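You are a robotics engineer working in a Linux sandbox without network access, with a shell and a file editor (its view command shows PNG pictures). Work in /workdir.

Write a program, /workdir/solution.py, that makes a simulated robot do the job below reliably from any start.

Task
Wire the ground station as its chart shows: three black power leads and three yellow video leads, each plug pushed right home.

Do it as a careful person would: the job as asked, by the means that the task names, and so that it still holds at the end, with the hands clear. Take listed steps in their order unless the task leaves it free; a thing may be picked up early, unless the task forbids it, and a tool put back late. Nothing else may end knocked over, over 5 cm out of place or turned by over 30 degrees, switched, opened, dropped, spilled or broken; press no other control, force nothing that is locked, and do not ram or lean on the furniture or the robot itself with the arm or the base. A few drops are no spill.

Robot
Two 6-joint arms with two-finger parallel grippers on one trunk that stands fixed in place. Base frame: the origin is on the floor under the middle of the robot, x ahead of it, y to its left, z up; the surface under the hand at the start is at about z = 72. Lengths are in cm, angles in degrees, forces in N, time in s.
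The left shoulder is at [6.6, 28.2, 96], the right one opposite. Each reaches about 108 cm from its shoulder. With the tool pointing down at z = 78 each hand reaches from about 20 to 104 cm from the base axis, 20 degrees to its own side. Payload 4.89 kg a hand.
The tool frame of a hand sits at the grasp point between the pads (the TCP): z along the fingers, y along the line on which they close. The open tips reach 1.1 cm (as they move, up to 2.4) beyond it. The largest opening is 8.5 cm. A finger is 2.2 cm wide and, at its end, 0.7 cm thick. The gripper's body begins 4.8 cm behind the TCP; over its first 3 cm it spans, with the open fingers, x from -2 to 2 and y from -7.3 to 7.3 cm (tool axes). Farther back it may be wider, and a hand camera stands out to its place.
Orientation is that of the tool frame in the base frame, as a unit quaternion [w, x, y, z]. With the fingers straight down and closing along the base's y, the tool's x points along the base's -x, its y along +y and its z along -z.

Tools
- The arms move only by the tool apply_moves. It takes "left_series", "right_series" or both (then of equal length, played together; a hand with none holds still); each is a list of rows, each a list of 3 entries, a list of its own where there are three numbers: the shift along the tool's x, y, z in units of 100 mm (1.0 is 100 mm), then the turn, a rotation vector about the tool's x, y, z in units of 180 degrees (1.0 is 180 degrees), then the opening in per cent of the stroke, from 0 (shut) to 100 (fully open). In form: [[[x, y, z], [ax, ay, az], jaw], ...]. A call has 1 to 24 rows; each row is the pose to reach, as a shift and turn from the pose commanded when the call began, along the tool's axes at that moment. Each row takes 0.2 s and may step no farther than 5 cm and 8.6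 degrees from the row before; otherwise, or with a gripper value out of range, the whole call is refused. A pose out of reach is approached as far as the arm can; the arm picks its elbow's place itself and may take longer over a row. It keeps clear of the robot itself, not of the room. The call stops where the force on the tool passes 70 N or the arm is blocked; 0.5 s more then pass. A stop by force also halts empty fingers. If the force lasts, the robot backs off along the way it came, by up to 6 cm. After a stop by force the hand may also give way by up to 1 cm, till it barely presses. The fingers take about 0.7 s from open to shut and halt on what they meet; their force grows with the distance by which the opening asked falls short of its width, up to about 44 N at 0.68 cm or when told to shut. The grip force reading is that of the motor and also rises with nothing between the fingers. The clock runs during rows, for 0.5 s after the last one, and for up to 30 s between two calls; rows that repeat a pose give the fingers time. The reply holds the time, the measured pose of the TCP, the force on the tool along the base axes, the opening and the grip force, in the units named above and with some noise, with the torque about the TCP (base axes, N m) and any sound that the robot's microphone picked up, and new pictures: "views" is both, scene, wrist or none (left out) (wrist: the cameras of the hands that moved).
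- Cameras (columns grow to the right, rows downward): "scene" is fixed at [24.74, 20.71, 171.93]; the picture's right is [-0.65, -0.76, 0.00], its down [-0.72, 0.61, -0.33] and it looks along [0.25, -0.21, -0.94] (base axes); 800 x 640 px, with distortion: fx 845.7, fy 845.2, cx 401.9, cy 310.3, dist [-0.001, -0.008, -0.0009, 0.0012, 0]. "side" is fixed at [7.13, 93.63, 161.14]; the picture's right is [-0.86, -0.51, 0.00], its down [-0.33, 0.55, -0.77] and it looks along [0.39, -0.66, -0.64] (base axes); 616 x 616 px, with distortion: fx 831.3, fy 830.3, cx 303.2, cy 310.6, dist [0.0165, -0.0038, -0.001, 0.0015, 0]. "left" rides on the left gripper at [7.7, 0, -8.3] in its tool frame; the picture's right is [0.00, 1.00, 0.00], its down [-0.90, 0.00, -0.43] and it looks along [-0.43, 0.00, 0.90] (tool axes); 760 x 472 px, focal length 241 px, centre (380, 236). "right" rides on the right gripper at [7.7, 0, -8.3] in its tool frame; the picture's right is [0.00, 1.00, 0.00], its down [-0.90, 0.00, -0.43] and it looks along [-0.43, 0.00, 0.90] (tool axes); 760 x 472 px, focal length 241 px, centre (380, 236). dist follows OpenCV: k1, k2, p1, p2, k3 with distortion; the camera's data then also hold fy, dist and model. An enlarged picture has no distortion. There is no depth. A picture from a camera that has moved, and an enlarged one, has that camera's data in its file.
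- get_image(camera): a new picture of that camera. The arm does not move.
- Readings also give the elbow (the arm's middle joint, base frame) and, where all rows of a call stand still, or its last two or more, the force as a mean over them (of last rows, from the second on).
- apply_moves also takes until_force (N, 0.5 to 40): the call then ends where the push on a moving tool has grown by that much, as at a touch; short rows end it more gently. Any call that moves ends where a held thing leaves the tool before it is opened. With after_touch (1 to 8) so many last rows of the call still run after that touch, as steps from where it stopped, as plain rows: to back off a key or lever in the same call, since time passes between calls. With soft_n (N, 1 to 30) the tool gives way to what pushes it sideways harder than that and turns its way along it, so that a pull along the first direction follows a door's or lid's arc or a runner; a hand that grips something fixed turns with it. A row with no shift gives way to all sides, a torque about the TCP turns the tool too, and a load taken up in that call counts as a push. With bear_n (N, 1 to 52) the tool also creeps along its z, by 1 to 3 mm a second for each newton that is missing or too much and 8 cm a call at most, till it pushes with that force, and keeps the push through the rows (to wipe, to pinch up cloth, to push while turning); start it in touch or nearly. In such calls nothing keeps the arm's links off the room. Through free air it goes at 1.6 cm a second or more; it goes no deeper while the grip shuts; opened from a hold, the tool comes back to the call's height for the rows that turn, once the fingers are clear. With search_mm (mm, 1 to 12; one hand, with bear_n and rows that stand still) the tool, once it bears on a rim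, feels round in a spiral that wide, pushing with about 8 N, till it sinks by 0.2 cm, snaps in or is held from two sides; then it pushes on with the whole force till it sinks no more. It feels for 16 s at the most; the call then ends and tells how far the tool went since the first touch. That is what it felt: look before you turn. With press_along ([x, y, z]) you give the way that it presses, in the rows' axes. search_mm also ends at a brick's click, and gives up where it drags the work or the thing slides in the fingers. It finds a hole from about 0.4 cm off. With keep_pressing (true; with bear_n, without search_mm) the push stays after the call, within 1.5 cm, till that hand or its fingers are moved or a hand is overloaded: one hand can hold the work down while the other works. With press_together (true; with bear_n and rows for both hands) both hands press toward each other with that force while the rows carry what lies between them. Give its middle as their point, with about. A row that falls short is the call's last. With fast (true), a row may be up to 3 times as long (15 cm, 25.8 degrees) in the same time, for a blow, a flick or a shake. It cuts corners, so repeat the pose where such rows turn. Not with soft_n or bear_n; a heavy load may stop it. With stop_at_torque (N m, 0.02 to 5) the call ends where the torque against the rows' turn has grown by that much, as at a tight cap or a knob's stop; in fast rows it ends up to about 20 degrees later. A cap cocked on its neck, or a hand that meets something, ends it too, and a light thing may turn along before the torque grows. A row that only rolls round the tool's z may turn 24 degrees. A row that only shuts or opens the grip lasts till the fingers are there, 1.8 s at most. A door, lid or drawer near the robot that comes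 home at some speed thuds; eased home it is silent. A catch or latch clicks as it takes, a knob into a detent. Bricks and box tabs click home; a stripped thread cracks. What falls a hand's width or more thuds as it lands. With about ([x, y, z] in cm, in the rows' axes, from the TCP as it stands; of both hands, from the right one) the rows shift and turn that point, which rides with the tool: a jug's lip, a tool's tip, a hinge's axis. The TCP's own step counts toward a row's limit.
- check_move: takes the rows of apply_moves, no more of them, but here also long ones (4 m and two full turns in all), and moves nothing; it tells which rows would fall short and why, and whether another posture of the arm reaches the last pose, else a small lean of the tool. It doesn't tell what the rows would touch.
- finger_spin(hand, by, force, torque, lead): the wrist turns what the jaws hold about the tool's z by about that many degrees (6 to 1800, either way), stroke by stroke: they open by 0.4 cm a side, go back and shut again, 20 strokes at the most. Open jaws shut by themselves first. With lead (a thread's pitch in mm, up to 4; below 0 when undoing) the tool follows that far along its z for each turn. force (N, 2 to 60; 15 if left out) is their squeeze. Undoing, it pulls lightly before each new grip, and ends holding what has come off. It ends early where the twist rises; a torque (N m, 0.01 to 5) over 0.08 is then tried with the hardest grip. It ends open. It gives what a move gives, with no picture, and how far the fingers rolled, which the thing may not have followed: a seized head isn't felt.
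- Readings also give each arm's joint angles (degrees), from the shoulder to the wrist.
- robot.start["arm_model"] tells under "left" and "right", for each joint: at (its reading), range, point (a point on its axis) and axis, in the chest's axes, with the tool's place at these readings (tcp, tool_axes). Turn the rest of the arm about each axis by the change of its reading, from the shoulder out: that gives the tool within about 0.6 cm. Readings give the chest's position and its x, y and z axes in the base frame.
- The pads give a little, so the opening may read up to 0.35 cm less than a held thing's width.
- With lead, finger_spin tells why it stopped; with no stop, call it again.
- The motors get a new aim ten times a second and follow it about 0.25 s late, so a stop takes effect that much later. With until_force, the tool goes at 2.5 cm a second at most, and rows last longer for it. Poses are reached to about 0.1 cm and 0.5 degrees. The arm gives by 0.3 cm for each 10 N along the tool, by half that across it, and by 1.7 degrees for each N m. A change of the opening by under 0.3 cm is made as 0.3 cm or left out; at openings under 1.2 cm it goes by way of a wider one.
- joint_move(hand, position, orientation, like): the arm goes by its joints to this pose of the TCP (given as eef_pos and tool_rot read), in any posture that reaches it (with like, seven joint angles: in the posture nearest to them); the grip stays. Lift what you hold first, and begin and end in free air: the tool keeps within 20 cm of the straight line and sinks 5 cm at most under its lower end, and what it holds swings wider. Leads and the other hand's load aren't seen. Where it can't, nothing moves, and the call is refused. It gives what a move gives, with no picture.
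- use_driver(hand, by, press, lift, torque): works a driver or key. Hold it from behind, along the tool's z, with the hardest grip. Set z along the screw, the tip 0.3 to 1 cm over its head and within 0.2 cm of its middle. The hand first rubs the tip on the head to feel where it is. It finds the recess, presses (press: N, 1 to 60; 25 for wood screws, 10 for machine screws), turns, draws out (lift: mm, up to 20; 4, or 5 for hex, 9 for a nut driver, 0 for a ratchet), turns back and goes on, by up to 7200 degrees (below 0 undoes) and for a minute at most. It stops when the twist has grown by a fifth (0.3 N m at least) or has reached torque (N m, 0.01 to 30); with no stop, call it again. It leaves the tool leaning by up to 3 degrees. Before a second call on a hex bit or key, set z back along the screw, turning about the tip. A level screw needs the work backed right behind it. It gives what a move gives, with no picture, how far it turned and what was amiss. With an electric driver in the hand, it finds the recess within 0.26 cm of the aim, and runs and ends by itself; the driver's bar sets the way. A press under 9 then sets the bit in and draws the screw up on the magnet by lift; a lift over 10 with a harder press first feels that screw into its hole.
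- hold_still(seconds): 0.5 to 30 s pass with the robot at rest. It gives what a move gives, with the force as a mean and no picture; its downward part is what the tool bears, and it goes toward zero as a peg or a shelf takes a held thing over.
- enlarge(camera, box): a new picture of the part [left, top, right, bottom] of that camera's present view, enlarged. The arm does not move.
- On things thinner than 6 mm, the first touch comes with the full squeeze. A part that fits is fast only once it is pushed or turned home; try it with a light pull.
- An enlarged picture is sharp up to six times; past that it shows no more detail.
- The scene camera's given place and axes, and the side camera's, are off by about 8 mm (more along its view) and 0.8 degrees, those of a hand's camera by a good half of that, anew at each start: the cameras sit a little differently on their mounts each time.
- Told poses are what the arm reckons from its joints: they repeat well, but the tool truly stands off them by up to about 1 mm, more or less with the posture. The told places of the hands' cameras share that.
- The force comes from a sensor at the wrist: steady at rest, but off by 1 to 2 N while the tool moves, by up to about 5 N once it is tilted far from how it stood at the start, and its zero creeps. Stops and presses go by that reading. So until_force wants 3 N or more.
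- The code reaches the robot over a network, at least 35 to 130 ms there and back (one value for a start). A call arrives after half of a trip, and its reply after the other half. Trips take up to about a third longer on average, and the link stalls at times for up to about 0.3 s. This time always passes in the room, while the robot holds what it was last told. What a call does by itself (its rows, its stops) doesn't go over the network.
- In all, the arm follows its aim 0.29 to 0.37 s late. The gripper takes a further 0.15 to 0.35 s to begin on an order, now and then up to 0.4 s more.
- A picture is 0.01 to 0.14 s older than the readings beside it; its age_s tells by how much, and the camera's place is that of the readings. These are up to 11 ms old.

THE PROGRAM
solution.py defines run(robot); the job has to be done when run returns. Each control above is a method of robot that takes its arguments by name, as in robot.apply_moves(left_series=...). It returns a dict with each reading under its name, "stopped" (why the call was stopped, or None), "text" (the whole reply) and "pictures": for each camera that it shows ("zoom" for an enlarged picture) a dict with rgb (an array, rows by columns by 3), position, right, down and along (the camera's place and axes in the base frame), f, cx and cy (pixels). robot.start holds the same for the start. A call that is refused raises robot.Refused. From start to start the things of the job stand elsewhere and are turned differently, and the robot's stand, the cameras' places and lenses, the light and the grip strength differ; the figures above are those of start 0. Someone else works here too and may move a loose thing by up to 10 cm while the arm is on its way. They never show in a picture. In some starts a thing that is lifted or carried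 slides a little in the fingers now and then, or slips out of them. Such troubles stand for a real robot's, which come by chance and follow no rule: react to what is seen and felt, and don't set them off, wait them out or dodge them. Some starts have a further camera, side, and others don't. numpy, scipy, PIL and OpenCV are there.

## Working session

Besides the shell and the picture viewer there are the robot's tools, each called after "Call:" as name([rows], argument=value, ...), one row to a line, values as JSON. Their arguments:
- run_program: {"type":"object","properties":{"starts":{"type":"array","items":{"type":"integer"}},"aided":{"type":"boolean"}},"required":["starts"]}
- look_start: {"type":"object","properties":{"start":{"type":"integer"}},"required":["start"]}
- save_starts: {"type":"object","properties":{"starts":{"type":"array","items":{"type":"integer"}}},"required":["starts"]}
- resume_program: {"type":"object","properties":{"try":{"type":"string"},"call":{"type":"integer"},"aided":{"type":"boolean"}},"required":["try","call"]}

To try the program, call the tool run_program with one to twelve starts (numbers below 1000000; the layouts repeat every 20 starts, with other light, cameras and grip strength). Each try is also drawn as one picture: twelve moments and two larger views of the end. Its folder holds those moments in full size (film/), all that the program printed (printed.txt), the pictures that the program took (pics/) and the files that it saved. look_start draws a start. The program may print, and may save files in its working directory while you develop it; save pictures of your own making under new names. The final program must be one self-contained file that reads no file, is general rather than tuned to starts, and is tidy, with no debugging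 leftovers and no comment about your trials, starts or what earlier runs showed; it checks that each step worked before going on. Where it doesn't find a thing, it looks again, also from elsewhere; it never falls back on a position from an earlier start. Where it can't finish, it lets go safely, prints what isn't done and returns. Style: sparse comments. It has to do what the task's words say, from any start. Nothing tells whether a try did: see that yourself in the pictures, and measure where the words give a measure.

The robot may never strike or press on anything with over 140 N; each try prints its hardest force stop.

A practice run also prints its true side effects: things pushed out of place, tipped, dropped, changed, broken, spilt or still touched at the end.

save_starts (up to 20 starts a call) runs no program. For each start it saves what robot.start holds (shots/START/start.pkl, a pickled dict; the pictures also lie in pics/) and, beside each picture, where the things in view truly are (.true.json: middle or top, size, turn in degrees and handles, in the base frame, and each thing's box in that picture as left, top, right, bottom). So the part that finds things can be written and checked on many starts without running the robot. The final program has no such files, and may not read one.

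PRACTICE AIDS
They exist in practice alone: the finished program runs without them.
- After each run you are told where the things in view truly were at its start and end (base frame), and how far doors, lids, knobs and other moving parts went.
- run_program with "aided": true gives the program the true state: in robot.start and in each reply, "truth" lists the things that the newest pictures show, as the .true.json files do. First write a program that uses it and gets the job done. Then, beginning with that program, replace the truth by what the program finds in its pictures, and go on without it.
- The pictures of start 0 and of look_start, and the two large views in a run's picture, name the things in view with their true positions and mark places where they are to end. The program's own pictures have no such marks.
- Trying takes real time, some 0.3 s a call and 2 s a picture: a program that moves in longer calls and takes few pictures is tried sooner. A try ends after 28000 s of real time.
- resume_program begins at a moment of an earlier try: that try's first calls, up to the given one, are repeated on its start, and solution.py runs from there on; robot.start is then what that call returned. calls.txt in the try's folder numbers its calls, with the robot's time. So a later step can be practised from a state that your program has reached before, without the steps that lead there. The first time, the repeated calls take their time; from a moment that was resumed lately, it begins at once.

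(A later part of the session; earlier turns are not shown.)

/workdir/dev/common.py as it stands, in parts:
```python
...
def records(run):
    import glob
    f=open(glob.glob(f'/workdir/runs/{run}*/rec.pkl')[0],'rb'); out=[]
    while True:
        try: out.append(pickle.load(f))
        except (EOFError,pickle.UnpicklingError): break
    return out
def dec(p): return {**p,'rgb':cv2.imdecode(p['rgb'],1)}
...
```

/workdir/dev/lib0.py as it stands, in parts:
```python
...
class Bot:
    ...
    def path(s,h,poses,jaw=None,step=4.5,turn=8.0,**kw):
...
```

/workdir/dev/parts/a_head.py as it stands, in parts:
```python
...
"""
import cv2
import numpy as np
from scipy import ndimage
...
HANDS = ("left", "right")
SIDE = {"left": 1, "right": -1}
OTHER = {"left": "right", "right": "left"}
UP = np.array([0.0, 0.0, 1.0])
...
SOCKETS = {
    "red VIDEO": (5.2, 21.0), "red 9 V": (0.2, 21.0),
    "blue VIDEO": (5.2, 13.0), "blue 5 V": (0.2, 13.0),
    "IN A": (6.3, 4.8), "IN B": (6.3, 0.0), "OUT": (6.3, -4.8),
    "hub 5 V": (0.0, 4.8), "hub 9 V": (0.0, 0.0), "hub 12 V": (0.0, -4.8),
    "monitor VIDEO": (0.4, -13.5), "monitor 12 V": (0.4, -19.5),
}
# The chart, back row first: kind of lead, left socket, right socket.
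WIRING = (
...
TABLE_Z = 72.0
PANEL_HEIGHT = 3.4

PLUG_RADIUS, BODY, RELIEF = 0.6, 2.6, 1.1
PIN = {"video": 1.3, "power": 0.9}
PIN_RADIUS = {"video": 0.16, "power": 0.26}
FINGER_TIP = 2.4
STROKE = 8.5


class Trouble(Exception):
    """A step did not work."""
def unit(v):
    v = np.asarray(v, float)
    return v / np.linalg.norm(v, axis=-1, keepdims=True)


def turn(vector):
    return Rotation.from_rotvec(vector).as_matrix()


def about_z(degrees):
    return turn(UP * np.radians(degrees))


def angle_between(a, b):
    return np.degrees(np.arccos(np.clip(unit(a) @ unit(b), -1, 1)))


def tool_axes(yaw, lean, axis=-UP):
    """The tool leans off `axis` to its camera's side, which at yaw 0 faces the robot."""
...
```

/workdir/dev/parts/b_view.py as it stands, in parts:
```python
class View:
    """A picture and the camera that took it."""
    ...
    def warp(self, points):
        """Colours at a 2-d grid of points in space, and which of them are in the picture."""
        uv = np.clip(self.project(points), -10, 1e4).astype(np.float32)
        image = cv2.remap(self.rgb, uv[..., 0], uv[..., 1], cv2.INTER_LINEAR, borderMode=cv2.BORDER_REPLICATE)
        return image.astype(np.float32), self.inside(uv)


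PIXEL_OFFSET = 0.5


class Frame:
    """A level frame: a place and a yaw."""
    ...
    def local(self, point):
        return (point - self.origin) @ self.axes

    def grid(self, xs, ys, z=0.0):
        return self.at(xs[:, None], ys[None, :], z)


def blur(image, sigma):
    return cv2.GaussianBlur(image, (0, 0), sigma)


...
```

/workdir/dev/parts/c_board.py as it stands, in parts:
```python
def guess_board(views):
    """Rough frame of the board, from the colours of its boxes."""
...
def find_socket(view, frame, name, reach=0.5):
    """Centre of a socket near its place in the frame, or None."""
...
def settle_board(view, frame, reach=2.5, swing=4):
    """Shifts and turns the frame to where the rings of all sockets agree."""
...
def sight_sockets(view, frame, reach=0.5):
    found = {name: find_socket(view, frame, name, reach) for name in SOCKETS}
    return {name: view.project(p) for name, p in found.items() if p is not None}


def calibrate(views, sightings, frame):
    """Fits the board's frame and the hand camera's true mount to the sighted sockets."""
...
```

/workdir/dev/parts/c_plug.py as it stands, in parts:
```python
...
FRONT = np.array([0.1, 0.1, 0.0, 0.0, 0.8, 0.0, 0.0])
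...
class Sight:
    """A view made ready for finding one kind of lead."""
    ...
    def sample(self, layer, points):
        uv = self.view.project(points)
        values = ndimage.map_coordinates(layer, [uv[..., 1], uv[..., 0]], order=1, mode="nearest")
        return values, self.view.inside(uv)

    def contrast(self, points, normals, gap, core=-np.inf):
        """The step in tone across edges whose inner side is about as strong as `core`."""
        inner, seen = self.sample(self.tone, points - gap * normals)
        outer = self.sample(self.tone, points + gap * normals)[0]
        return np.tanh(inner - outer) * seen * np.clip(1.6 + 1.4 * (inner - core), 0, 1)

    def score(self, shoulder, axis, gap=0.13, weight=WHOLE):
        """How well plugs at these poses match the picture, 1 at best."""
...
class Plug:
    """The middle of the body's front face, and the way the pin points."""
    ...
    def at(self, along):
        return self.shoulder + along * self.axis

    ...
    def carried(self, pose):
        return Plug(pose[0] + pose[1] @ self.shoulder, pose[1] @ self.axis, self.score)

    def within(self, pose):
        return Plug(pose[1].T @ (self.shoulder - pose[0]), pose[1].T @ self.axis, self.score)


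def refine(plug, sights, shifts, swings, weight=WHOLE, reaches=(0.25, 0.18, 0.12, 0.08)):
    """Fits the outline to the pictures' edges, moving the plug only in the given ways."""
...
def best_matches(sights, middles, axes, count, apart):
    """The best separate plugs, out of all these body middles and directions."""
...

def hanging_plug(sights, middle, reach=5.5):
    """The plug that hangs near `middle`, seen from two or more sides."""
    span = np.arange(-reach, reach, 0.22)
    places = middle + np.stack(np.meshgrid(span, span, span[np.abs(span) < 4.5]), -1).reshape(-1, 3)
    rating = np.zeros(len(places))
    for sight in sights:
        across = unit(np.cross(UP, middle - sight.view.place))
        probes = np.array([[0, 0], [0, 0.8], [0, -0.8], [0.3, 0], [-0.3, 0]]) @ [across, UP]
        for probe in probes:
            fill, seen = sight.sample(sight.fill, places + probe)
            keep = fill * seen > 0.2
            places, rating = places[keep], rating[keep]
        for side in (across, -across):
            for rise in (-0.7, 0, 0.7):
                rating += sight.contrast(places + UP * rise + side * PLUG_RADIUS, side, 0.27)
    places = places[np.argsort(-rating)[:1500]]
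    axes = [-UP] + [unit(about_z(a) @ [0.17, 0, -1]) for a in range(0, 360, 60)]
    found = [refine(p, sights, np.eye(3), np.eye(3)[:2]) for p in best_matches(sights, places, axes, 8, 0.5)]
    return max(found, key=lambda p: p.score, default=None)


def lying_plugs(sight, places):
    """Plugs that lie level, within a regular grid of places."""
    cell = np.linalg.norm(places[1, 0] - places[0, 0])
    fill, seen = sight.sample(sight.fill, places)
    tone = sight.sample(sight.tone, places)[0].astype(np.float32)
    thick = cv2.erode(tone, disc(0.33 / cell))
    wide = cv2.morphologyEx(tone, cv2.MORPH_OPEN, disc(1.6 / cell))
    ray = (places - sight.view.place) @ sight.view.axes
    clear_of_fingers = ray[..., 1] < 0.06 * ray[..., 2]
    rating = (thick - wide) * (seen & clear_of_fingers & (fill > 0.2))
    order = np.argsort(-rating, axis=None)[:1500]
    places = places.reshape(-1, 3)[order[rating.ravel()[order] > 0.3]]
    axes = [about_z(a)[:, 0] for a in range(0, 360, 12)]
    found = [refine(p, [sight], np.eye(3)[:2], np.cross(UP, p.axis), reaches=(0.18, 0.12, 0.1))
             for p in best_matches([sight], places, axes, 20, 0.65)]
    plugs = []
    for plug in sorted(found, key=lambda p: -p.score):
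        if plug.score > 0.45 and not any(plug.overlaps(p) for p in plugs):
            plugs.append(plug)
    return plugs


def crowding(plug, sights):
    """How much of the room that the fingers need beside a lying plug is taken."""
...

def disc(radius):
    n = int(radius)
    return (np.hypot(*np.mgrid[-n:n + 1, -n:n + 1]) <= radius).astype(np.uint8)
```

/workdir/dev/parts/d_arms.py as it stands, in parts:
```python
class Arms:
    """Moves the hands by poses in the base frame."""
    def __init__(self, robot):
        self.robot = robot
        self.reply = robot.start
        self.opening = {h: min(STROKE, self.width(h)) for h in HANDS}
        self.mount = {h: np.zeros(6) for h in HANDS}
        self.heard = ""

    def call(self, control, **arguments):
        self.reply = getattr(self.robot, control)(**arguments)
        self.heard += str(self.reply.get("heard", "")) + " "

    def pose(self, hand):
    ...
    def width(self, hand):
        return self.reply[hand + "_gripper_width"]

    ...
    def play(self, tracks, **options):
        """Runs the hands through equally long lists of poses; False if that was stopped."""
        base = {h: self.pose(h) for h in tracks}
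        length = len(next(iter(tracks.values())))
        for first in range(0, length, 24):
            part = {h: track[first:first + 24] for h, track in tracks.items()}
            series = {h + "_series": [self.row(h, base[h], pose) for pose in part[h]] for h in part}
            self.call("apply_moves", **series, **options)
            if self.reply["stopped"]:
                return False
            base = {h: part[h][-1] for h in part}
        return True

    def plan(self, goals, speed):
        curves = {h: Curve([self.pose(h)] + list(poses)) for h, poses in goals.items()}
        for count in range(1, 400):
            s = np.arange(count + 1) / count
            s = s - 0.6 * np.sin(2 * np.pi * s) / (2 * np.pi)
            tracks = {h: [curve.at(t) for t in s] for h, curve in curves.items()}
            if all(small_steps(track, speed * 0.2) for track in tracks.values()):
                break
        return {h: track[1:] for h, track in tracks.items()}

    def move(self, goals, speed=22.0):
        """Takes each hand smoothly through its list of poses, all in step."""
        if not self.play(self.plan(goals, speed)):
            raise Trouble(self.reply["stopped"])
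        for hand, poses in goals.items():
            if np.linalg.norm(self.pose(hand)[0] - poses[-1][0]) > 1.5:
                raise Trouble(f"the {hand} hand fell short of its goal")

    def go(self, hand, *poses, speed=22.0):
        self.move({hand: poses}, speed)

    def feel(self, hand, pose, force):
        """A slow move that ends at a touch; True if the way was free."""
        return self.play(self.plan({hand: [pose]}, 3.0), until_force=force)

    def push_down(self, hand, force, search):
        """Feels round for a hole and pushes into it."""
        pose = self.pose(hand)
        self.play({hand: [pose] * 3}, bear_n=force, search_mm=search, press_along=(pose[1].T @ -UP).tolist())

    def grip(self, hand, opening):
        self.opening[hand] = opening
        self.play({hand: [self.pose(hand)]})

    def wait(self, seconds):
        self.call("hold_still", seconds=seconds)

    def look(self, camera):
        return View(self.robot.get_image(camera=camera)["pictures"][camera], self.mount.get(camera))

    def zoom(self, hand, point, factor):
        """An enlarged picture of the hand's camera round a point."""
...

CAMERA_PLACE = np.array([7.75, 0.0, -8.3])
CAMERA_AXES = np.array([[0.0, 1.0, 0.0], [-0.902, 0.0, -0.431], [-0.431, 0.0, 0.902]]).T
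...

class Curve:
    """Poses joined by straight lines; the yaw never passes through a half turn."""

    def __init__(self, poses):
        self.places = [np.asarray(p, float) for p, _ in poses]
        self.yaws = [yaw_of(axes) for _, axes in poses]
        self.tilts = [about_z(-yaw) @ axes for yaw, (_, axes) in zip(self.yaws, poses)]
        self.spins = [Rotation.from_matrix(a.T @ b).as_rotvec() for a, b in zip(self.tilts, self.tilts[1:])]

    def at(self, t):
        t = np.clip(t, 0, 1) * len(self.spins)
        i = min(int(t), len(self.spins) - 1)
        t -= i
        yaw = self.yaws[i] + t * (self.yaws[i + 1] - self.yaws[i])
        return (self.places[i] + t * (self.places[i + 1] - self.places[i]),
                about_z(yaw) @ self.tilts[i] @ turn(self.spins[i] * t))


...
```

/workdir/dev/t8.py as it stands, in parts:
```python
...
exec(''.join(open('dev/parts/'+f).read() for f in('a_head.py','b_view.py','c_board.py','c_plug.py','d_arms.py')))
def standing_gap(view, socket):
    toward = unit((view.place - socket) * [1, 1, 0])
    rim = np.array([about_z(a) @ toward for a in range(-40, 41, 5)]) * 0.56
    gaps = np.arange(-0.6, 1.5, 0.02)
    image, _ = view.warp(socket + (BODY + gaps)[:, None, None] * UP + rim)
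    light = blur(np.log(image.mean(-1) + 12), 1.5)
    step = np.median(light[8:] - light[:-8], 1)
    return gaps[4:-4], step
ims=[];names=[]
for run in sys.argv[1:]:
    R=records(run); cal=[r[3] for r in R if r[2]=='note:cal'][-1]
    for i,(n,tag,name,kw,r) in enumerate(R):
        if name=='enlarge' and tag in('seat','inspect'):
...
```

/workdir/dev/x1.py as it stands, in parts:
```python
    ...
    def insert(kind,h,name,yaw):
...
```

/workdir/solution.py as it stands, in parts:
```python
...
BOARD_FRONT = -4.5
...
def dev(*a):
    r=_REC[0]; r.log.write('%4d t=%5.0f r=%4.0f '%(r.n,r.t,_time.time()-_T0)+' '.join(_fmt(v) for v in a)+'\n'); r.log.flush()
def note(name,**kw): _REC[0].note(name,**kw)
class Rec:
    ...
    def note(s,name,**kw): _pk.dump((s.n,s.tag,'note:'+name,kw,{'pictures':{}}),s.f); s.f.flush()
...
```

```bash
cd /workdir/dev && cp -r parts parts_v1 && python - <<'EOF'
import re
p='parts/c_plug.py'; s=open(p).read()
a=s.index('def hanging_plug'); b=s.index('def lying_plugs')
s=s[:a]+'''def hanging_plug(sights, middle, reach):
    """The plug that hangs near `middle`, seen from several sides."""
    span = np.arange(-reach, reach, 0.22)
    places = middle + np.stack(np.meshgrid(span, span, span[np.abs(span) < 4.8]), -1).reshape(-1, 3)
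    for sight in sights:
        for probe in np.array([[0, 0], [1, 0], [-1, 0], [0, 1], [0, -1]]) @ sight.view.axes.T[:2]:
            fill, seen = sight.sample(sight.fill, places + 0.3 * probe)
            places = places[fill * seen > 0.2]
    rating = 0
    for sight in sights:
        bars = []
        for angle in range(0, 180, 30):
            across, along = (sight.view.axes @ about_z(angle)).T[:2]
            bars.append(sum(sight.contrast(places + step * along + side * PLUG_RADIUS, side, 0.27)
                            for side in (across, -across) for step in (-0.6, 0, 0.6)))
        rating = rating + np.max(bars, 0)
    places = places[np.argsort(-rating)[:1200]]
    best = None
    for rings in (((0, 1), (11, 6)), ((24, 10), (40, 14), (58, 18))):
        axes = [about_z(360 * i / n) @ turn([np.radians(tilt), 0, 0]) @ -UP for tilt, n in rings for i in range(n)]
        for rough in best_matches(sights, places, axes, 6, 0.5):
            plug = refine(rough, sights, np.eye(3), np.eye(3)[:2])
            if best is None or plug.score > best.score:
                best = plug
        if best is not None and best.score > 0.85:
            break
    return best


'''+s[b:]
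a=s.index('def disc(')
s=s[:a]+'''def standing_gap(view, socket):
    """How far a plug stands short of home, by the lit rim of its body; None if there is no plug."""
    toward = unit((view.place - socket) * [1, 1, 0])
    rim = np.array([about_z(a) @ toward for a in range(-40, 41, 5)]) * (PLUG_RADIUS - 0.04)
    gaps = np.arange(-0.5, 0.9, 0.02)
    image, _ = view.warp(socket + (BODY + gaps)[:, None, None] * UP + rim)
    light = blur(np.log(image.mean(-1) + 12), 1.5)
    step = np.median(light[8:] - light[:-8], 1)
    return gaps[4 + np.argmax(step)] if step.max() > 0.1 else None


'''+s[a:]
open(p,'w').write(s.rstrip('\n')+'\n\n\n')

p='parts/d_arms.py'; s=open(p).read()
s=s.replace('''    def plan(self, goals, speed):
        curves = {h: Curve([self.pose(h)] + list(poses)) for h, poses in goals.items()}
        for count in range(1, 400):
            s = np.arange(count + 1) / count
            s = s - 0.6 * np.sin(2 * np.pi * s) / (2 * np.pi)
''','''    def plan(self, goals, speed, gently=False):
        curves = {h: Curve([self.pose(h)] + list(poses)) for h, poses in goals.items()}
        for count in range(ROWS if gently else 1, 400):
            s = np.arange(count + 1) / count
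            s = s - (1.0 if gently else 0.6) * np.sin(2 * np.pi * s) / (2 * np.pi)
''')
s=s.replace('''    def move(self, goals, speed=22.0):
        """Takes each hand smoothly through its list of poses, all in step."""
        if not self.play(self.plan(goals, speed)):''','''    def move(self, goals, speed=22.0, gently=False):
        """Takes each hand through its list of poses, all in step; gently, so that nothing swings."""
        if not self.play(self.plan(goals, speed, gently)):''')
s=s.replace('''    def go(self, hand, *poses, speed=22.0):
        self.move({hand: poses}, speed)''','''    def go(self, hand, *poses, speed=22.0, gently=False):
        self.move({hand: poses}, speed, gently)''')
s=s.replace('range(0, length, 24)','range(0, length, ROWS)').replace('first:first + 24','first:first + ROWS')
s=s.replace('''        self.heard = ""

    def call(self, control, **arguments):
        self.reply = getattr(self.robot, control)(**arguments)
        self.heard += str(self.reply.get("heard", "")) + " "
''','''        self.sounds = Counter()

    def call(self, control, **arguments):
        try:
            self.reply = getattr(self.robot, control)(**arguments)
        except self.robot.Refused as refusal:
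            raise Trouble(refusal) from refusal
        self.sounds.update(s for s in ("snap", "pop") if s in str(self.reply.get("heard")))
''')
s=s.replace('''        """Feels round for a hole and pushes into it."""
        pose = self.pose(hand)
        self.play({hand: [pose] * 3}, bear_n=force, search_mm=search, press_along=(pose[1].T @ -UP).tolist())
''','''        """Feels round for a hole and pushes into it; True if something snapped in."""
        pose, before = self.pose(hand), self.sounds["snap"]
        self.play({hand: [pose] * 3}, bear_n=force, search_mm=search, press_along=(pose[1].T @ -UP).tolist())
        return self.sounds["snap"] > before
''')
a=s.index('CAMERA_PLACE = '); b=s.index('class Curve')
consts=s[a:b]; s=s[:a]+s[b:]
open(p,'w').write(s.rstrip('\n')+'\n\n\n')

p='parts/a_head.py'; s=open(p).read()
s=s.replace('import cv2\n','from collections import Counter, namedtuple\n\nimport cv2\n')
a=s.index('# The chart'); b=s.index('BOXES')
s=s[:a]+'''# The chart, back row first. Each hand seats the plug on its side; `trail` is where the slack goes.
Lead = namedtuple("Lead", "kind left right first trail")
WIRING = (
    Lead("video", "blue VIDEO", "IN A", "right", 4.5),
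    Lead("video", "red VIDEO", "IN B", "right", 4.5),
    Lead("video", "OUT", "monitor VIDEO", "left", -2.0),
    Lead("power", "blue 5 V", "hub 5 V", "right", -2.0),
    Lead("power", "red 9 V", "hub 9 V", "right", -2.0),
    Lead("power", "hub 12 V", "monitor 12 V", "left", -2.0),
)
'''+s[b:]
s=s.replace('PANEL_HEIGHT = 3.4\n','PANEL_HEIGHT = 3.4\nBOARD_FRONT = -4.5\n')
s=s.replace('PIN_RADIUS = {"video": 0.16, "power": 0.26}\n','\n')
s=s.replace('STROKE = 8.5\n','STROKE = 8.5\nROWS = 24\n'+consts.rstrip('\n')+'\nPIXEL_OFFSET = 0.5\n')
open(p,'w').write(s.rstrip('\n')+'\n\n\n')
p='parts/b_view.py'; s=open(p).read()
s=s.replace('PIXEL_OFFSET = 0.5\n\n\n','')
open(p,'w').write(s.strip('\n')+'\n\n\n')
p='parts/c_board.py'; s=open(p).read()
open(p,'w').write(s.strip('\n')+'\n\n\n')
EOF
cat > parts/e_job.py <<'EOF'
LEAN = 30.0
# Plugs in the tool frame: as picked off the table, and as taken for pushing in, clear of the fingertips.
PICKED = Plug([BODY / 2, 0.0, FINGER_TIP - 0.3], [1.0, 0.0, 0.0])
GRASP = Plug([0.75, 0.0, 3.18], [np.sin(np.radians(LEAN)), 0.0, np.cos(np.radians(LEAN))])
SPOT = (-15.0, 0.0, 2.5)
DROP = 33.0
PUSH = 36
HOME_GAP = 0.09


class Job:
    def __init__(self, robot):
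        self.arms = Arms(robot)
        self.board = None
        self.boards = {}
        self.held = dict.fromkeys(HANDS)
        self.seated = set()
        self.missed = []

    def axes(self, hand, out, lean=LEAN, axis=-UP):
        """Tool axes with the camera turned `out` degrees to the hand's own side."""
        return tool_axes(self.board.yaw - SIDE[hand] * out, lean, axis)

    def holding(self, hand, shoulder, out, plug=GRASP, axis=-UP, back=0.0):
        """The pose that puts a plug in the hand at `shoulder`, pointing along `axis`."""
        axes = self.axes(hand, out, np.degrees(np.arctan2(plug.axis[0], plug.axis[2])), axis)
        return shoulder - axes @ (plug.shoulder + [0, 0, back]), axes

    def raised(self, hand, height):
        place, axes = self.arms.pose(hand)
        return place + UP * max(0.0, self.board.origin[2] + height - place[2]), axes

    def socket(self, hand, lead):
        return self.boards[hand].at(*SOCKETS[getattr(lead, hand)])

    def holds(self, hand):
        return self.arms.opening[hand] == 0 and self.arms.width(hand) > 0.2

    def park(self, *hands):
        goals = {}
        for hand in hands:
            home = self.board.at(-18, SIDE[hand] * 45, 30), self.axes(hand, 0, 0)
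            if np.linalg.norm(self.arms.pose(hand)[0] - home[0]) > 2:
                goals[hand] = [self.raised(hand, 18), home]
        if goals:
            self.arms.move(goals)

    def release(self, hand, opening):
        self.held[hand] = None
        self.arms.grip(hand, opening)
        place, axes = self.arms.pose(hand)
        self.arms.go(hand, (place - 5.5 * axes[:, 2], axes))

    def find_board(self):
        pictures = self.arms.robot.start["pictures"]
        score, self.board = guess_board([View(pictures[c]) for c in ("scene",) + HANDS])
        if score < 0.5:
            self.park(*HANDS)
            score, self.board = guess_board([self.arms.look(c) for c in ("scene",) + HANDS])
        self.park(*HANDS)
        for hand in HANDS:
            self.survey(hand)

    def survey(self, hand):
        """Measures the board and the camera's mount, in this hand's own reckoning."""
        views, sightings = [], []
        for _ in range(3):
            for out, lean, distance in ((0, 0, 16), (70, 10, 16), (45, 35, 16), (0, 35, 9), (-45, 35, 16), (-70, 10, 16)):
                axes = self.axes(hand, out, lean)
                self.arms.go(hand, (self.board.at(1, SIDE[hand] * 2) - axes @ [5.2, 0, distance], axes))
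                view = self.arms.look(hand)
                seen = sight_sockets(view, settle_board(view, self.board))
                if len(seen) >= 4:
                    views.append(view)
                    sightings.append(seen)
            if len(views) >= 4:
                board, mount, misfit = calibrate(views, sightings, self.board)
                dev('survey', hand, [len(s) for s in sightings], board.origin, board.yaw, misfit)  #DEV
                if misfit < 0.4:
                    self.board = self.boards[hand] = board
                    self.arms.mount[hand] = mount
                    note('cal', mount=self.arms.mount, boards={h: (b.origin, b.yaw) for h, b in self.boards.items()})  #DEV
                    return self.park(hand)
            self.board = guess_board(views + [self.arms.look("scene")])[1]
        raise Trouble("the sockets were not found")

    def failures(self, plug):
        return sum(np.linalg.norm(plug.middle - p) < 1.2 for p in self.missed)

    def plugs_on_table(self, hand, kind, view, xs, ys):
        """Lying plugs, each with how good it is to pick, the best first."""
        board = self.boards[hand]
        sights = {k: Sight(view, k) for k in PIN}
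        rated = []
        for plug in lying_plugs(sights[kind], board.grid(xs, ys, PLUG_RADIUS - PANEL_HEIGHT)):
            x, forward = board.local(plug.middle)[0], abs(plug.axis @ board.axes[:, 0])
            cramped = np.clip(x + 1.2 * forward + 2.1 * np.sqrt(1 - forward ** 2) - BOARD_FRONT + 0.3, 0, 1)
            merit = 2.5 * min(plug.score, 0.8) - 1 - 1.5 * crowding(plug, sights.values())
            rated.append((merit - cramped - 0.25 * self.failures(plug), plug))
        rated.sort(key=lambda r: -r[0])
        dev('table', [(round(m, 2), round(p.score, 2), board.local(p.middle)[:2]) for m, p in rated[:4]])  #DEV
        return rated

    def choose_plug(self, kind):
        hand = "left" if kind == "video" else "right"
        self.park(OTHER[hand])
        self.arms.opening[hand] = 5.0
        rated = []
        for y, factor in ((-5, 2.0), (12, 1.7), (-22, 1.5), (30, 1.3)):
            y *= SIDE[hand]
            self.arms.go(hand, self.raised(hand, 18), (self.board.at(-8, y, 22), self.axes(hand, 0, -10)))
            view = self.arms.zoom(hand, self.board.at(-16, y, -PANEL_HEIGHT), factor)
            rated += self.plugs_on_table(hand, kind, view, np.arange(-29, BOARD_FRONT, 0.2), y + np.arange(-30, 30, 0.2))
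            if rated and max(r[0] for r in rated) > 0.6:
                break
        if not rated:
            raise Trouble(f"no {kind} plug is in view")
        return max(rated, key=lambda r: r[0])[1]

    def over(self, plug, height):
        axes = tool_axes(np.degrees(np.arctan2(-plug.axis[1], -plug.axis[0])), 0)
        return plug.middle + UP * (PICKED.middle[2] + height), axes

    def look_closer(self, kind, plug):
        """The hand that can best reach a lying plug, over it, and the plug as seen from there."""
        for _ in range(2):
            hand = "right" if plug.axis[1] < 0 else "left"
            self.park(OTHER[hand])
            self.arms.opening[hand] = 5.0
            self.arms.go(hand, self.raised(hand, 18), self.over(plug, 12))
            x, y, _ = self.boards[hand].local(plug.middle)
            span = np.arange(-5, 5, 0.15)
            rated = self.plugs_on_table(hand, kind, self.arms.zoom(hand, plug.middle, 3), x + span, y + span)
            for _, seen in rated:
                if np.linalg.norm(seen.middle - plug.middle) < 1.3 and seen.axis @ plug.axis > 0.9:
                    return hand, seen
            self.missed.append(plug.middle)
            if not rated or rated[0][0] < 0.3:
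                break
            plug = rated[0][1]
        raise Trouble("the plug is not where it was seen")

    def pick(self, kind):
        """Takes a lead by one plug, just as that lies."""
        arms = self.arms
        hand, plug = self.look_closer(kind, self.choose_plug(kind))
        leeway = min(0.5 * self.failures(plug), 2.0)
        self.missed.append(plug.middle)
        arms.opening[hand] = 2.3 + leeway
        arms.go(hand, self.over(plug, 5))
        arms.go(hand, self.over(plug, 2), speed=12)
        arms.feel(hand, self.over(plug, 0), 6)
        if arms.pose(hand)[0][2] > self.over(plug, 0.25)[0][2]:
            raise Trouble("something lies under the fingers")
        arms.grip(hand, 0)
        dev('picked', hand, self.board.local(plug.middle), arms.width(hand))  #DEV
        if not 0.9 < arms.width(hand) < 1.45 + leeway:
            self.release(hand, 2.6 + leeway)
            raise Trouble("the fingers did not close on one plug")
        self.missed = []

    def dangling(self, hand, out=60, rise=0.0):
        """The pose at which the lead's other plug hangs at the hand-over spot.

        The held plug is kept near level, since a sharp bend leaves a kink in the cord.
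        """
        plug, lean = (PICKED, 0) if self.held[hand] is None else (GRASP, LEAN - 65)
        axes = self.axes(hand, out, lean)
        cord = axes @ plug.at(-BODY - RELIEF) - 3 * self.axes(hand, out, 0)[:, 0]
        return self.board.at(*SPOT) + UP * (DROP + rise) - cord, axes

    def hand_over(self, holder, kind):
        """Lifts the lead clear and takes its free plug with the other hand."""
        arms, taker = self.arms, OTHER[holder]
        self.park(taker)
        arms.go(holder, self.raised(holder, 42), gently=True)
        arms.go(holder, self.dangling(holder), gently=True)
        arms.opening[taker] = 5.0
        arms.go(taker, *(self.holding(taker, self.board.at(*SPOT), 110, back=back) for back in (22, 12)))
        self.take(taker, kind)

    def side_by_side(self):
        self.arms.move({h: [self.raised(h, 14), self.holding(h, self.board.at(SPOT[0], SIDE[h] * 10, 18), 70)]
                        for h in HANDS}, 18)

    def retake(self, hand, kind):
        """Lets this hand's plug hang from the other hand, and takes it anew."""
        holder = OTHER[hand]
        self.side_by_side()
        self.arms.move({holder: [self.dangling(holder)],
                        hand: [self.holding(hand, self.board.at(SPOT[0], SIDE[hand], SPOT[2] + 3.5), 70)]}, 16)
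        self.release(hand, 5.0)
        self.take(hand, kind)

    def watch(self, hand, kind, guess, reach):
        """Looks at the hanging plug from three sides, once it has come to rest."""
        sights = []
        for out in (120, 90, 60):
            self.arms.go(hand, self.holding(hand, guess.shoulder, out, axis=guess.axis, back=reach + 2.5))
            if not sights:
                self.arms.wait(3.0)
            sights.append(Sight(self.arms.zoom(hand, guess.middle, 12 / reach), kind))
        if not self.holds(OTHER[hand]):
            raise Trouble("the lead slipped")
        plug = hanging_plug(sights, guess.middle, reach)
        if plug is not None: dev('hanging', hand, self.board.local(plug.shoulder), plug.axis, [s.score(plug.shoulder, plug.axis)[0] for s in sights])  #DEV
        if plug is not None: note('hanging', shoulder=plug.shoulder, axis=plug.axis, middle=guess.middle, reach=reach, kind=kind)  #DEV
        return sights, plug

    def present(self, holder, plug, rise):
        """Raises a crooked plug and turns its pin away from the free hand; gives its new pose."""
        away = -self.axes(OTHER[holder], 60, 0)[:, 0]
        wanted = np.degrees(np.arctan2(np.cross(plug.axis, away)[2], plug.axis @ away))
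        out = np.clip(60 - SIDE[holder] * wanted, -10, 140)
        self.arms.go(holder, self.dangling(holder, out, rise), gently=True)
        axis = about_z(SIDE[holder] * (60 - out)) @ plug.axis
        return Plug(self.board.at(*SPOT) + UP * (rise + 4) + 4 * axis, axis)

    def take(self, hand, kind):
        """Takes the hanging plug so that it can be pushed in."""
        guess, reach, presented = Plug(self.board.at(*SPOT), -UP), 5.5, False
        for attempt in range(5):
            sights, plug = self.watch(hand, kind, guess, reach)
            if plug is None or plug.score < 0.45:
                if reach > 6 and not presented:
                    guess, presented = self.present(OTHER[hand], Plug(guess.shoulder, -UP), 6), True
                reach = 7.5
                continue
            toward = plug.axis @ self.axes(hand, 60, 0)[:, 0]
            if not presented and (angle_between(plug.axis, -UP) > 26 or toward > 0.24):
                guess, presented = self.present(OTHER[hand], plug, 8), True
                continue
            steady = min(s.score(plug.shoulder, plug.axis)[0] for s in sights) > 0.5
            if (steady or attempt) and self.close_on(hand, kind, plug, sights):
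                return
        self.stretch_out(OTHER[hand])
        raise Trouble("the hanging plug could not be taken")

    def close_on(self, hand, kind, plug, sights):
        arms = self.arms
        arms.go(hand, *(self.holding(hand, plug.shoulder, 60, axis=plug.axis, back=b) for b in (4, 0)), speed=12)
        near = Sight(arms.zoom(hand, plug.middle, 4), kind)
        plug = refine(plug, sights + [near], np.eye(3), np.eye(3)[:2])
        now = refine(plug, [near], near.view.axes.T[:2], [], reaches=(0.4, 0.25, 0.12))
        dev('close', plug.within(arms.pose(hand)).shoulder - GRASP.shoulder, near.score(plug.shoulder, plug.axis), now.shoulder - plug.shoulder, now.score)  #DEV
        if now.score > 0.25 and np.linalg.norm(now.shoulder - plug.shoulder) < 0.3:
            arms.go(hand, self.holding(hand, plug.shoulder, 60, axis=plug.axis))
            arms.grip(hand, 0)
            if abs(arms.width(hand) - 2 * PLUG_RADIUS) < 0.2:
                self.held[hand] = GRASP
                if self.check_grasp(hand, kind, arms.zoom(hand, plug.middle, 4)):
                    return True
        self.release(hand, 5.0)
        return False

    def check_grasp(self, hand, kind, view):
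        """Follows a plug that has slid in the fingers; False if it can no longer be pushed home."""
        pose = self.arms.pose(hand)
        plug, sight = self.held[hand].carried(pose), Sight(view, kind)
        slides = np.arange(-1.0, 1.5, 0.05)
        scores = sight.score(plug.shoulder + slides[:, None] * plug.axis, plug.axis, 0.1, FRONT)
        plug = refine(Plug(plug.at(slides[np.argmax(scores)]), plug.axis), [sight],
                      [plug.axis, pose[1][:, 1]], [], FRONT, (0.12, 0.08))
        dev('grasp', hand, plug.within(pose).shoulder - GRASP.shoulder, plug.score, self.arms.width(hand))  #DEV
        if plug.score > 0.55:
            self.held[hand] = plug.within(pose)
        return -0.35 < (self.held[hand].shoulder - GRASP.shoulder) @ GRASP.axis < 1.0

    def aside(self, hand, lead):
        """Where a hand waits with its plug while the other one works at its socket."""
        offset = self.board.axes @ [lead.trail, SIDE[hand] * 19, 13]
        return self.holding(hand, self.socket(OTHER[hand], lead) + offset, 50)

    def seat(self, hand, lead):
        """Pushes the held plug home, lets go of it and parks the hand."""
        arms, name, socket = self.arms, getattr(lead, hand), self.socket(hand, lead)

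        def above(height, x=0.0, y=0.0):
            shoulder = socket + self.board.axes @ [x, y, PIN[lead.kind] + height]
            return self.holding(hand, shoulder, 12, self.held[hand])

        arms.go(hand, above(9, lead.trail), above(6.5, lead.trail), above(6.5, -1), speed=16)
        for attempt, search in enumerate((5, 8, 10, 12)):
            arms.go(hand, above(4, -1), above(1.2), speed=12)
            view = arms.zoom(hand, socket + UP * 2, 3.2)
            if not self.check_grasp(hand, lead.kind, view):
                break
            seen = find_socket(view, self.boards[hand], name)
            dev('socket', name, None if seen is None else seen - socket)  #DEV
            if seen is not None and np.linalg.norm(seen - socket) < 0.35:
                socket = seen
            if seen is None or attempt:
                # The pin sweeps cords off the socket, keeping clear of the aerials behind it.
                limit = 0.4 if SOCKETS[name][0] > 5 else 2.0
                spiral = [above(0.08, min(a / 7 * np.cos(a), limit), a / 7 * np.sin(a)) for a in np.arange(0, 14, 0.6)]
                arms.go(hand, above(0.3), speed=8)
                arms.play({hand: spiral}, until_force=8)
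                arms.go(hand, self.raised(hand, 6), above(1.2), speed=8)
            arms.go(hand, above(0.15), speed=10)
            snapped = arms.push_down(hand, PUSH, search)
            dev('pushed', self.held[hand].carried(arms.pose(hand)).shoulder - socket, snapped)  #DEV
            if snapped:
                self.release(hand, 2.8)
                gap = standing_gap(arms.zoom(hand, socket + UP * 2, 3), socket)
                dev('gap', name, gap)  #DEV
                if gap is None or gap < HOME_GAP:
                    self.seated.add(name)
                    return self.park(hand)
                self.draw_out(hand, socket + UP * gap)
            else:
                arms.go(hand, self.raised(hand, 6.5), speed=6)
        self.held[hand] = None
        raise Trouble(f"the plug did not go into {name}")

    def draw_out(self, hand, shoulder):
        arms = self.arms
        arms.go(hand, *(self.holding(hand, shoulder, 12, back=b) for b in (3, 0)), speed=10)
        arms.grip(hand, 0)
        pops = arms.sounds["pop"]
        arms.go(hand, self.holding(hand, shoulder + UP * 3, 12), speed=4)
        arms.sounds["pop"] = pops
        if not self.holds(hand):
            raise Trouble("the plug could not be drawn out")
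        self.held[hand] = GRASP

    def face(self, hand, socket):
        """Brings the open hand to where it sees a socket and can take its plug."""
        self.arms.opening[hand] = 2.8
        self.arms.go(hand, self.raised(hand, 18), self.holding(hand, socket + UP * 10, 12, back=8))
        self.arms.go(hand, self.holding(hand, socket, 12, back=5.5), speed=14)

    def unplug(self, hand, lead):
        socket = self.socket(hand, lead)
        self.face(hand, socket)
        self.draw_out(hand, socket)
        self.seated.discard(getattr(lead, hand))
        self.arms.go(hand, self.raised(hand, 14), speed=14)

    def recheck(self):
        """Looks at every seated plug, and pushes in again those that have come loose."""
        for lead in WIRING:
            for hand in HANDS:
                name, socket = getattr(lead, hand), self.socket(hand, lead)
                if name in self.seated:
                    self.face(hand, socket)
                    gap = standing_gap(self.arms.zoom(hand, socket + UP * 2, 3), socket)
                    dev('recheck', name, gap)  #DEV
                    if gap is None or abs(gap) > 2 * HOME_GAP:
                        self.seated.discard(name)
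                        if gap is not None and gap > 0:
                            self.draw_out(hand, socket + UP * gap)
                            self.seat(hand, lead)
                    self.park(hand)

    def stretch_out(self, hand):
        """Lays a hanging lead along the table, its plugs apart."""
        self.park(OTHER[hand])
        way = ((-6, 36), (-6, 26), (18, 1.5 - PANEL_HEIGHT))
        self.arms.go(hand, *(self.holding(hand, self.board.at(SPOT[0], SIDE[hand] * y, z), 70) for y, z in way), speed=16)
        self.release(hand, 4.0)

    def lay_down(self):
        """Puts whatever the hands hold on the table in front of the board."""
        holders = [h for h in HANDS if self.holds(h)]
        self.park(*(h for h in HANDS if h not in holders))
        if len(holders) == 2:
            self.side_by_side()
        goals = {}
        for hand in holders:
            y = np.clip(self.board.local(self.arms.pose(hand)[0])[1], -18, 18)
            goals[hand] = [self.raised(hand, 14)] + [
                self.holding(hand, self.board.at(-12, y, z), 70) for z in (10, 1.5 - PANEL_HEIGHT)]
        if goals:
            self.arms.move(goals, 14)
        for hand in holders:
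            self.release(hand, 4.0)
        self.park(*HANDS)

    def advance(self, lead):
        """Does the next step for one lead, from whatever state it is in."""
        for hand in HANDS:
            if not self.holds(hand) or abs(self.arms.width(hand) - 2 * PLUG_RADIUS) > 0.25:
                self.held[hand] = None
        holders = [h for h in HANDS if self.holds(h)]
        loose = [h for h in HANDS if getattr(lead, h) not in self.seated]
        poor = [h for h in loose if self.held[h] is None]
        if len(loose) == 1:
            hand, other = loose[0], OTHER[loose[0]]
            if not poor:
                self.park(other)
                return self.seat(hand, lead)
            if hand in holders:
                self.arms.go(hand, self.raised(hand, 12), self.aside(hand, lead), speed=14)
            else:
                self.park(hand)
            self.unplug(other, lead)
        elif not holders:
            self.pick(lead.kind)
        elif len(holders) == 1:
            self.hand_over(holders[0], lead.kind)
        elif poor:
            self.retake(poor[0], lead.kind)
        else:
            first, second = lead.first, OTHER[lead.first]
            start = self.socket(first, lead) + self.board.axes @ [lead.trail, 0, 13]
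            self.side_by_side()
            self.arms.move({first: [self.holding(first, start, 12)], second: [self.aside(second, lead)]}, 16)
            self.seat(first, lead)

    def wired(self, lead):
        return lead.left in self.seated and lead.right in self.seated

    def attempt(self, step, *arguments):
        try:
            step(*arguments)
            return True
        except Trouble as trouble:
            dev('TROUBLE', step.__name__, trouble)  #DEV
            print(f"{step.__name__}: {trouble}")
            self.arms.wait(1.0)
            return False

    def wire(self, lead):
        dev('LEAD', *lead[:3])  #DEV
        troubles = 0
        while not self.wired(lead) and troubles < 12:
            troubles += not self.attempt(self.advance, lead)
        self.attempt(self.lay_down) or self.attempt(self.lay_down)
        self.arms.look("scene")  #DEV

    def wire_all(self):
        for _ in range(2):
            for lead in WIRING:
                if not self.wired(lead):
                    self.wire(lead)
            if self.arms.sounds.pop("pop", 0):
                self.attempt(self.recheck)
                self.attempt(self.lay_down)


def run(robot):
    robot = Rec(robot)  #DEV
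    job = Job(robot)
    if job.attempt(job.find_board) or job.attempt(job.find_board):
        job.wire_all()
    for lead in WIRING:
        if not job.wired(lead):
            print(f"Not done: the {lead.kind} lead from {lead.left} to {lead.right}.")
EOF
sed -i "s# | sed 's/print.*/' > /workdir/solution.py; fi# > /workdir/solution.py; fi#" build.sh; cat build.sh; ./build.sh
cat > t9.py <<'EOF'
import sys,time; sys.path.insert(0,'dev')
from common import *
exec(''.join(open('dev/parts/'+f).read() for f in('a_head.py','b_view.py','c_board.py','c_plug.py','d_arms.py')))
for run in sys.argv[1:]:
    R=records(run); cal=[r[3] for r in R if r[2]=='note:cal'][-1]; vs=[]
    for i,(n,tag,name,kw,r) in enumerate(R):
        if tag=='watch' and name=='enlarge': vs.append(View(dec(r['pictures']['zoom']),cal['mount'][kw['camera']]))
        if name=='note:hanging':
            S=[Sight(v,kw['kind']) for v in vs[-3:]]; t=time.time(); p=hanging_plug(S,kw['middle'],kw['reach'])
            old=np.mean([s.score(kw['shoulder'],kw['axis'])[0] for s in S])
            print(run,n,kw['kind'],'old %.2f'%old,None if p is None else ('new %.2f'%p.score,(p.shoulder-kw['shoulder']).round(2),round(angle_between(p.axis,-UP)),round(angle_between(kw['axis'],-UP))),'%.1fs'%(time.time()-t))
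EOF
cd /workdir && python dev/t9.py 010_start0 011_start1
```

```text
#!/bin/bash
cd /workdir/dev/parts
if [ "$1" = final ]; then cat a_head.py b_view.py c_board.py c_plug.py d_arms.py e_job.py | grep -v '#DEV' > /workdir/solution.py
else cat a_head.py b_view.py c_board.py c_plug.py d_arms.py e_job.py z_rec.py > /workdir/solution.py; fi
python -m py_compile /workdir/solution.py && wc -l /workdir/solution.py
1092 /workdir/solution.py
010_start0 49 video old 0.59 ('new 0.62', array([-0.04,  0.03, -0.17]), 3, 1) 0.3s
010_start0 65 video old 0.85 ('new 0.87', array([ 0.02, -0.06, -0.08]), 9, 9) 0.2s
010_start0 143 video old 0.76 ('new 0.76', array([-0.02, -0.02,  0.01]), 2, 2) 0.5s
010_start0 159 video old 0.69 ('new 0.71', array([ 0.  , -0.04, -0.08]), 11, 10) 0.7s
010_start0 207 video old 0.73 ('new 0.75', array([-0.1 , -0.2 ,  0.11]), 5, 3) 0.5s
010_start0 223 video old 0.93 ('new 0.93', array([-0.01,  0.01,  0.01]), 10, 9) 0.1s
010_start0 501 power old 0.54 ('new 0.58', array([-0.08, -0.02, -0.2 ]), 6, 4) 0.3s
010_start0 511 power old 0.63 ('new 0.74', array([-0.03,  0.  , -0.16]), 5, 5) 0.4s
010_start0 527 power old 0.64 ('new 0.64', array([-0., -0., -0.]), 9, 9) 2.1s
010_start0 575 power old 0.85 ('new 0.85', array([ 0.,  0., -0.]), 4, 4) 0.3s
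010_start0 591 power old 0.78 ('new 0.78', array([-0., -0.,  0.]), 8, 8) 0.5s
010_start0 638 power old 0.57 ('new 0.55', array([-0.02,  0.07, -0.14]), 2, 6) 0.2s
010_start0 648 power old 0.78 ('new 0.82', array([-0.  , -0.01, -0.04]), 7, 7) 0.3s
010_start0 664 power old 0.74 ('new 0.76', array([ 0.01, -0.05,  0.02]), 11, 11) 0.4s
011_start1 12 video old 0.34 None 0.1s
011_start1 22 video old 0.91 ('new 0.91', array([-0.,  0.,  0.]), 15, 15) 0.1s
011_start1 40 video old 0.32 ('new 0.30', array([ 0.05,  0.21, -0.02]), 24, 11) 0.1s
011_start1 47 video old 0.74 ('new 0.72', array([-0.02, -0.02,  0.06]), 25, 23) 0.4s
011_start1 64 video old 0.58 ('new 0.68', array([-0.05, -0.21, -0.22]), 36, 34) 0.4s
```

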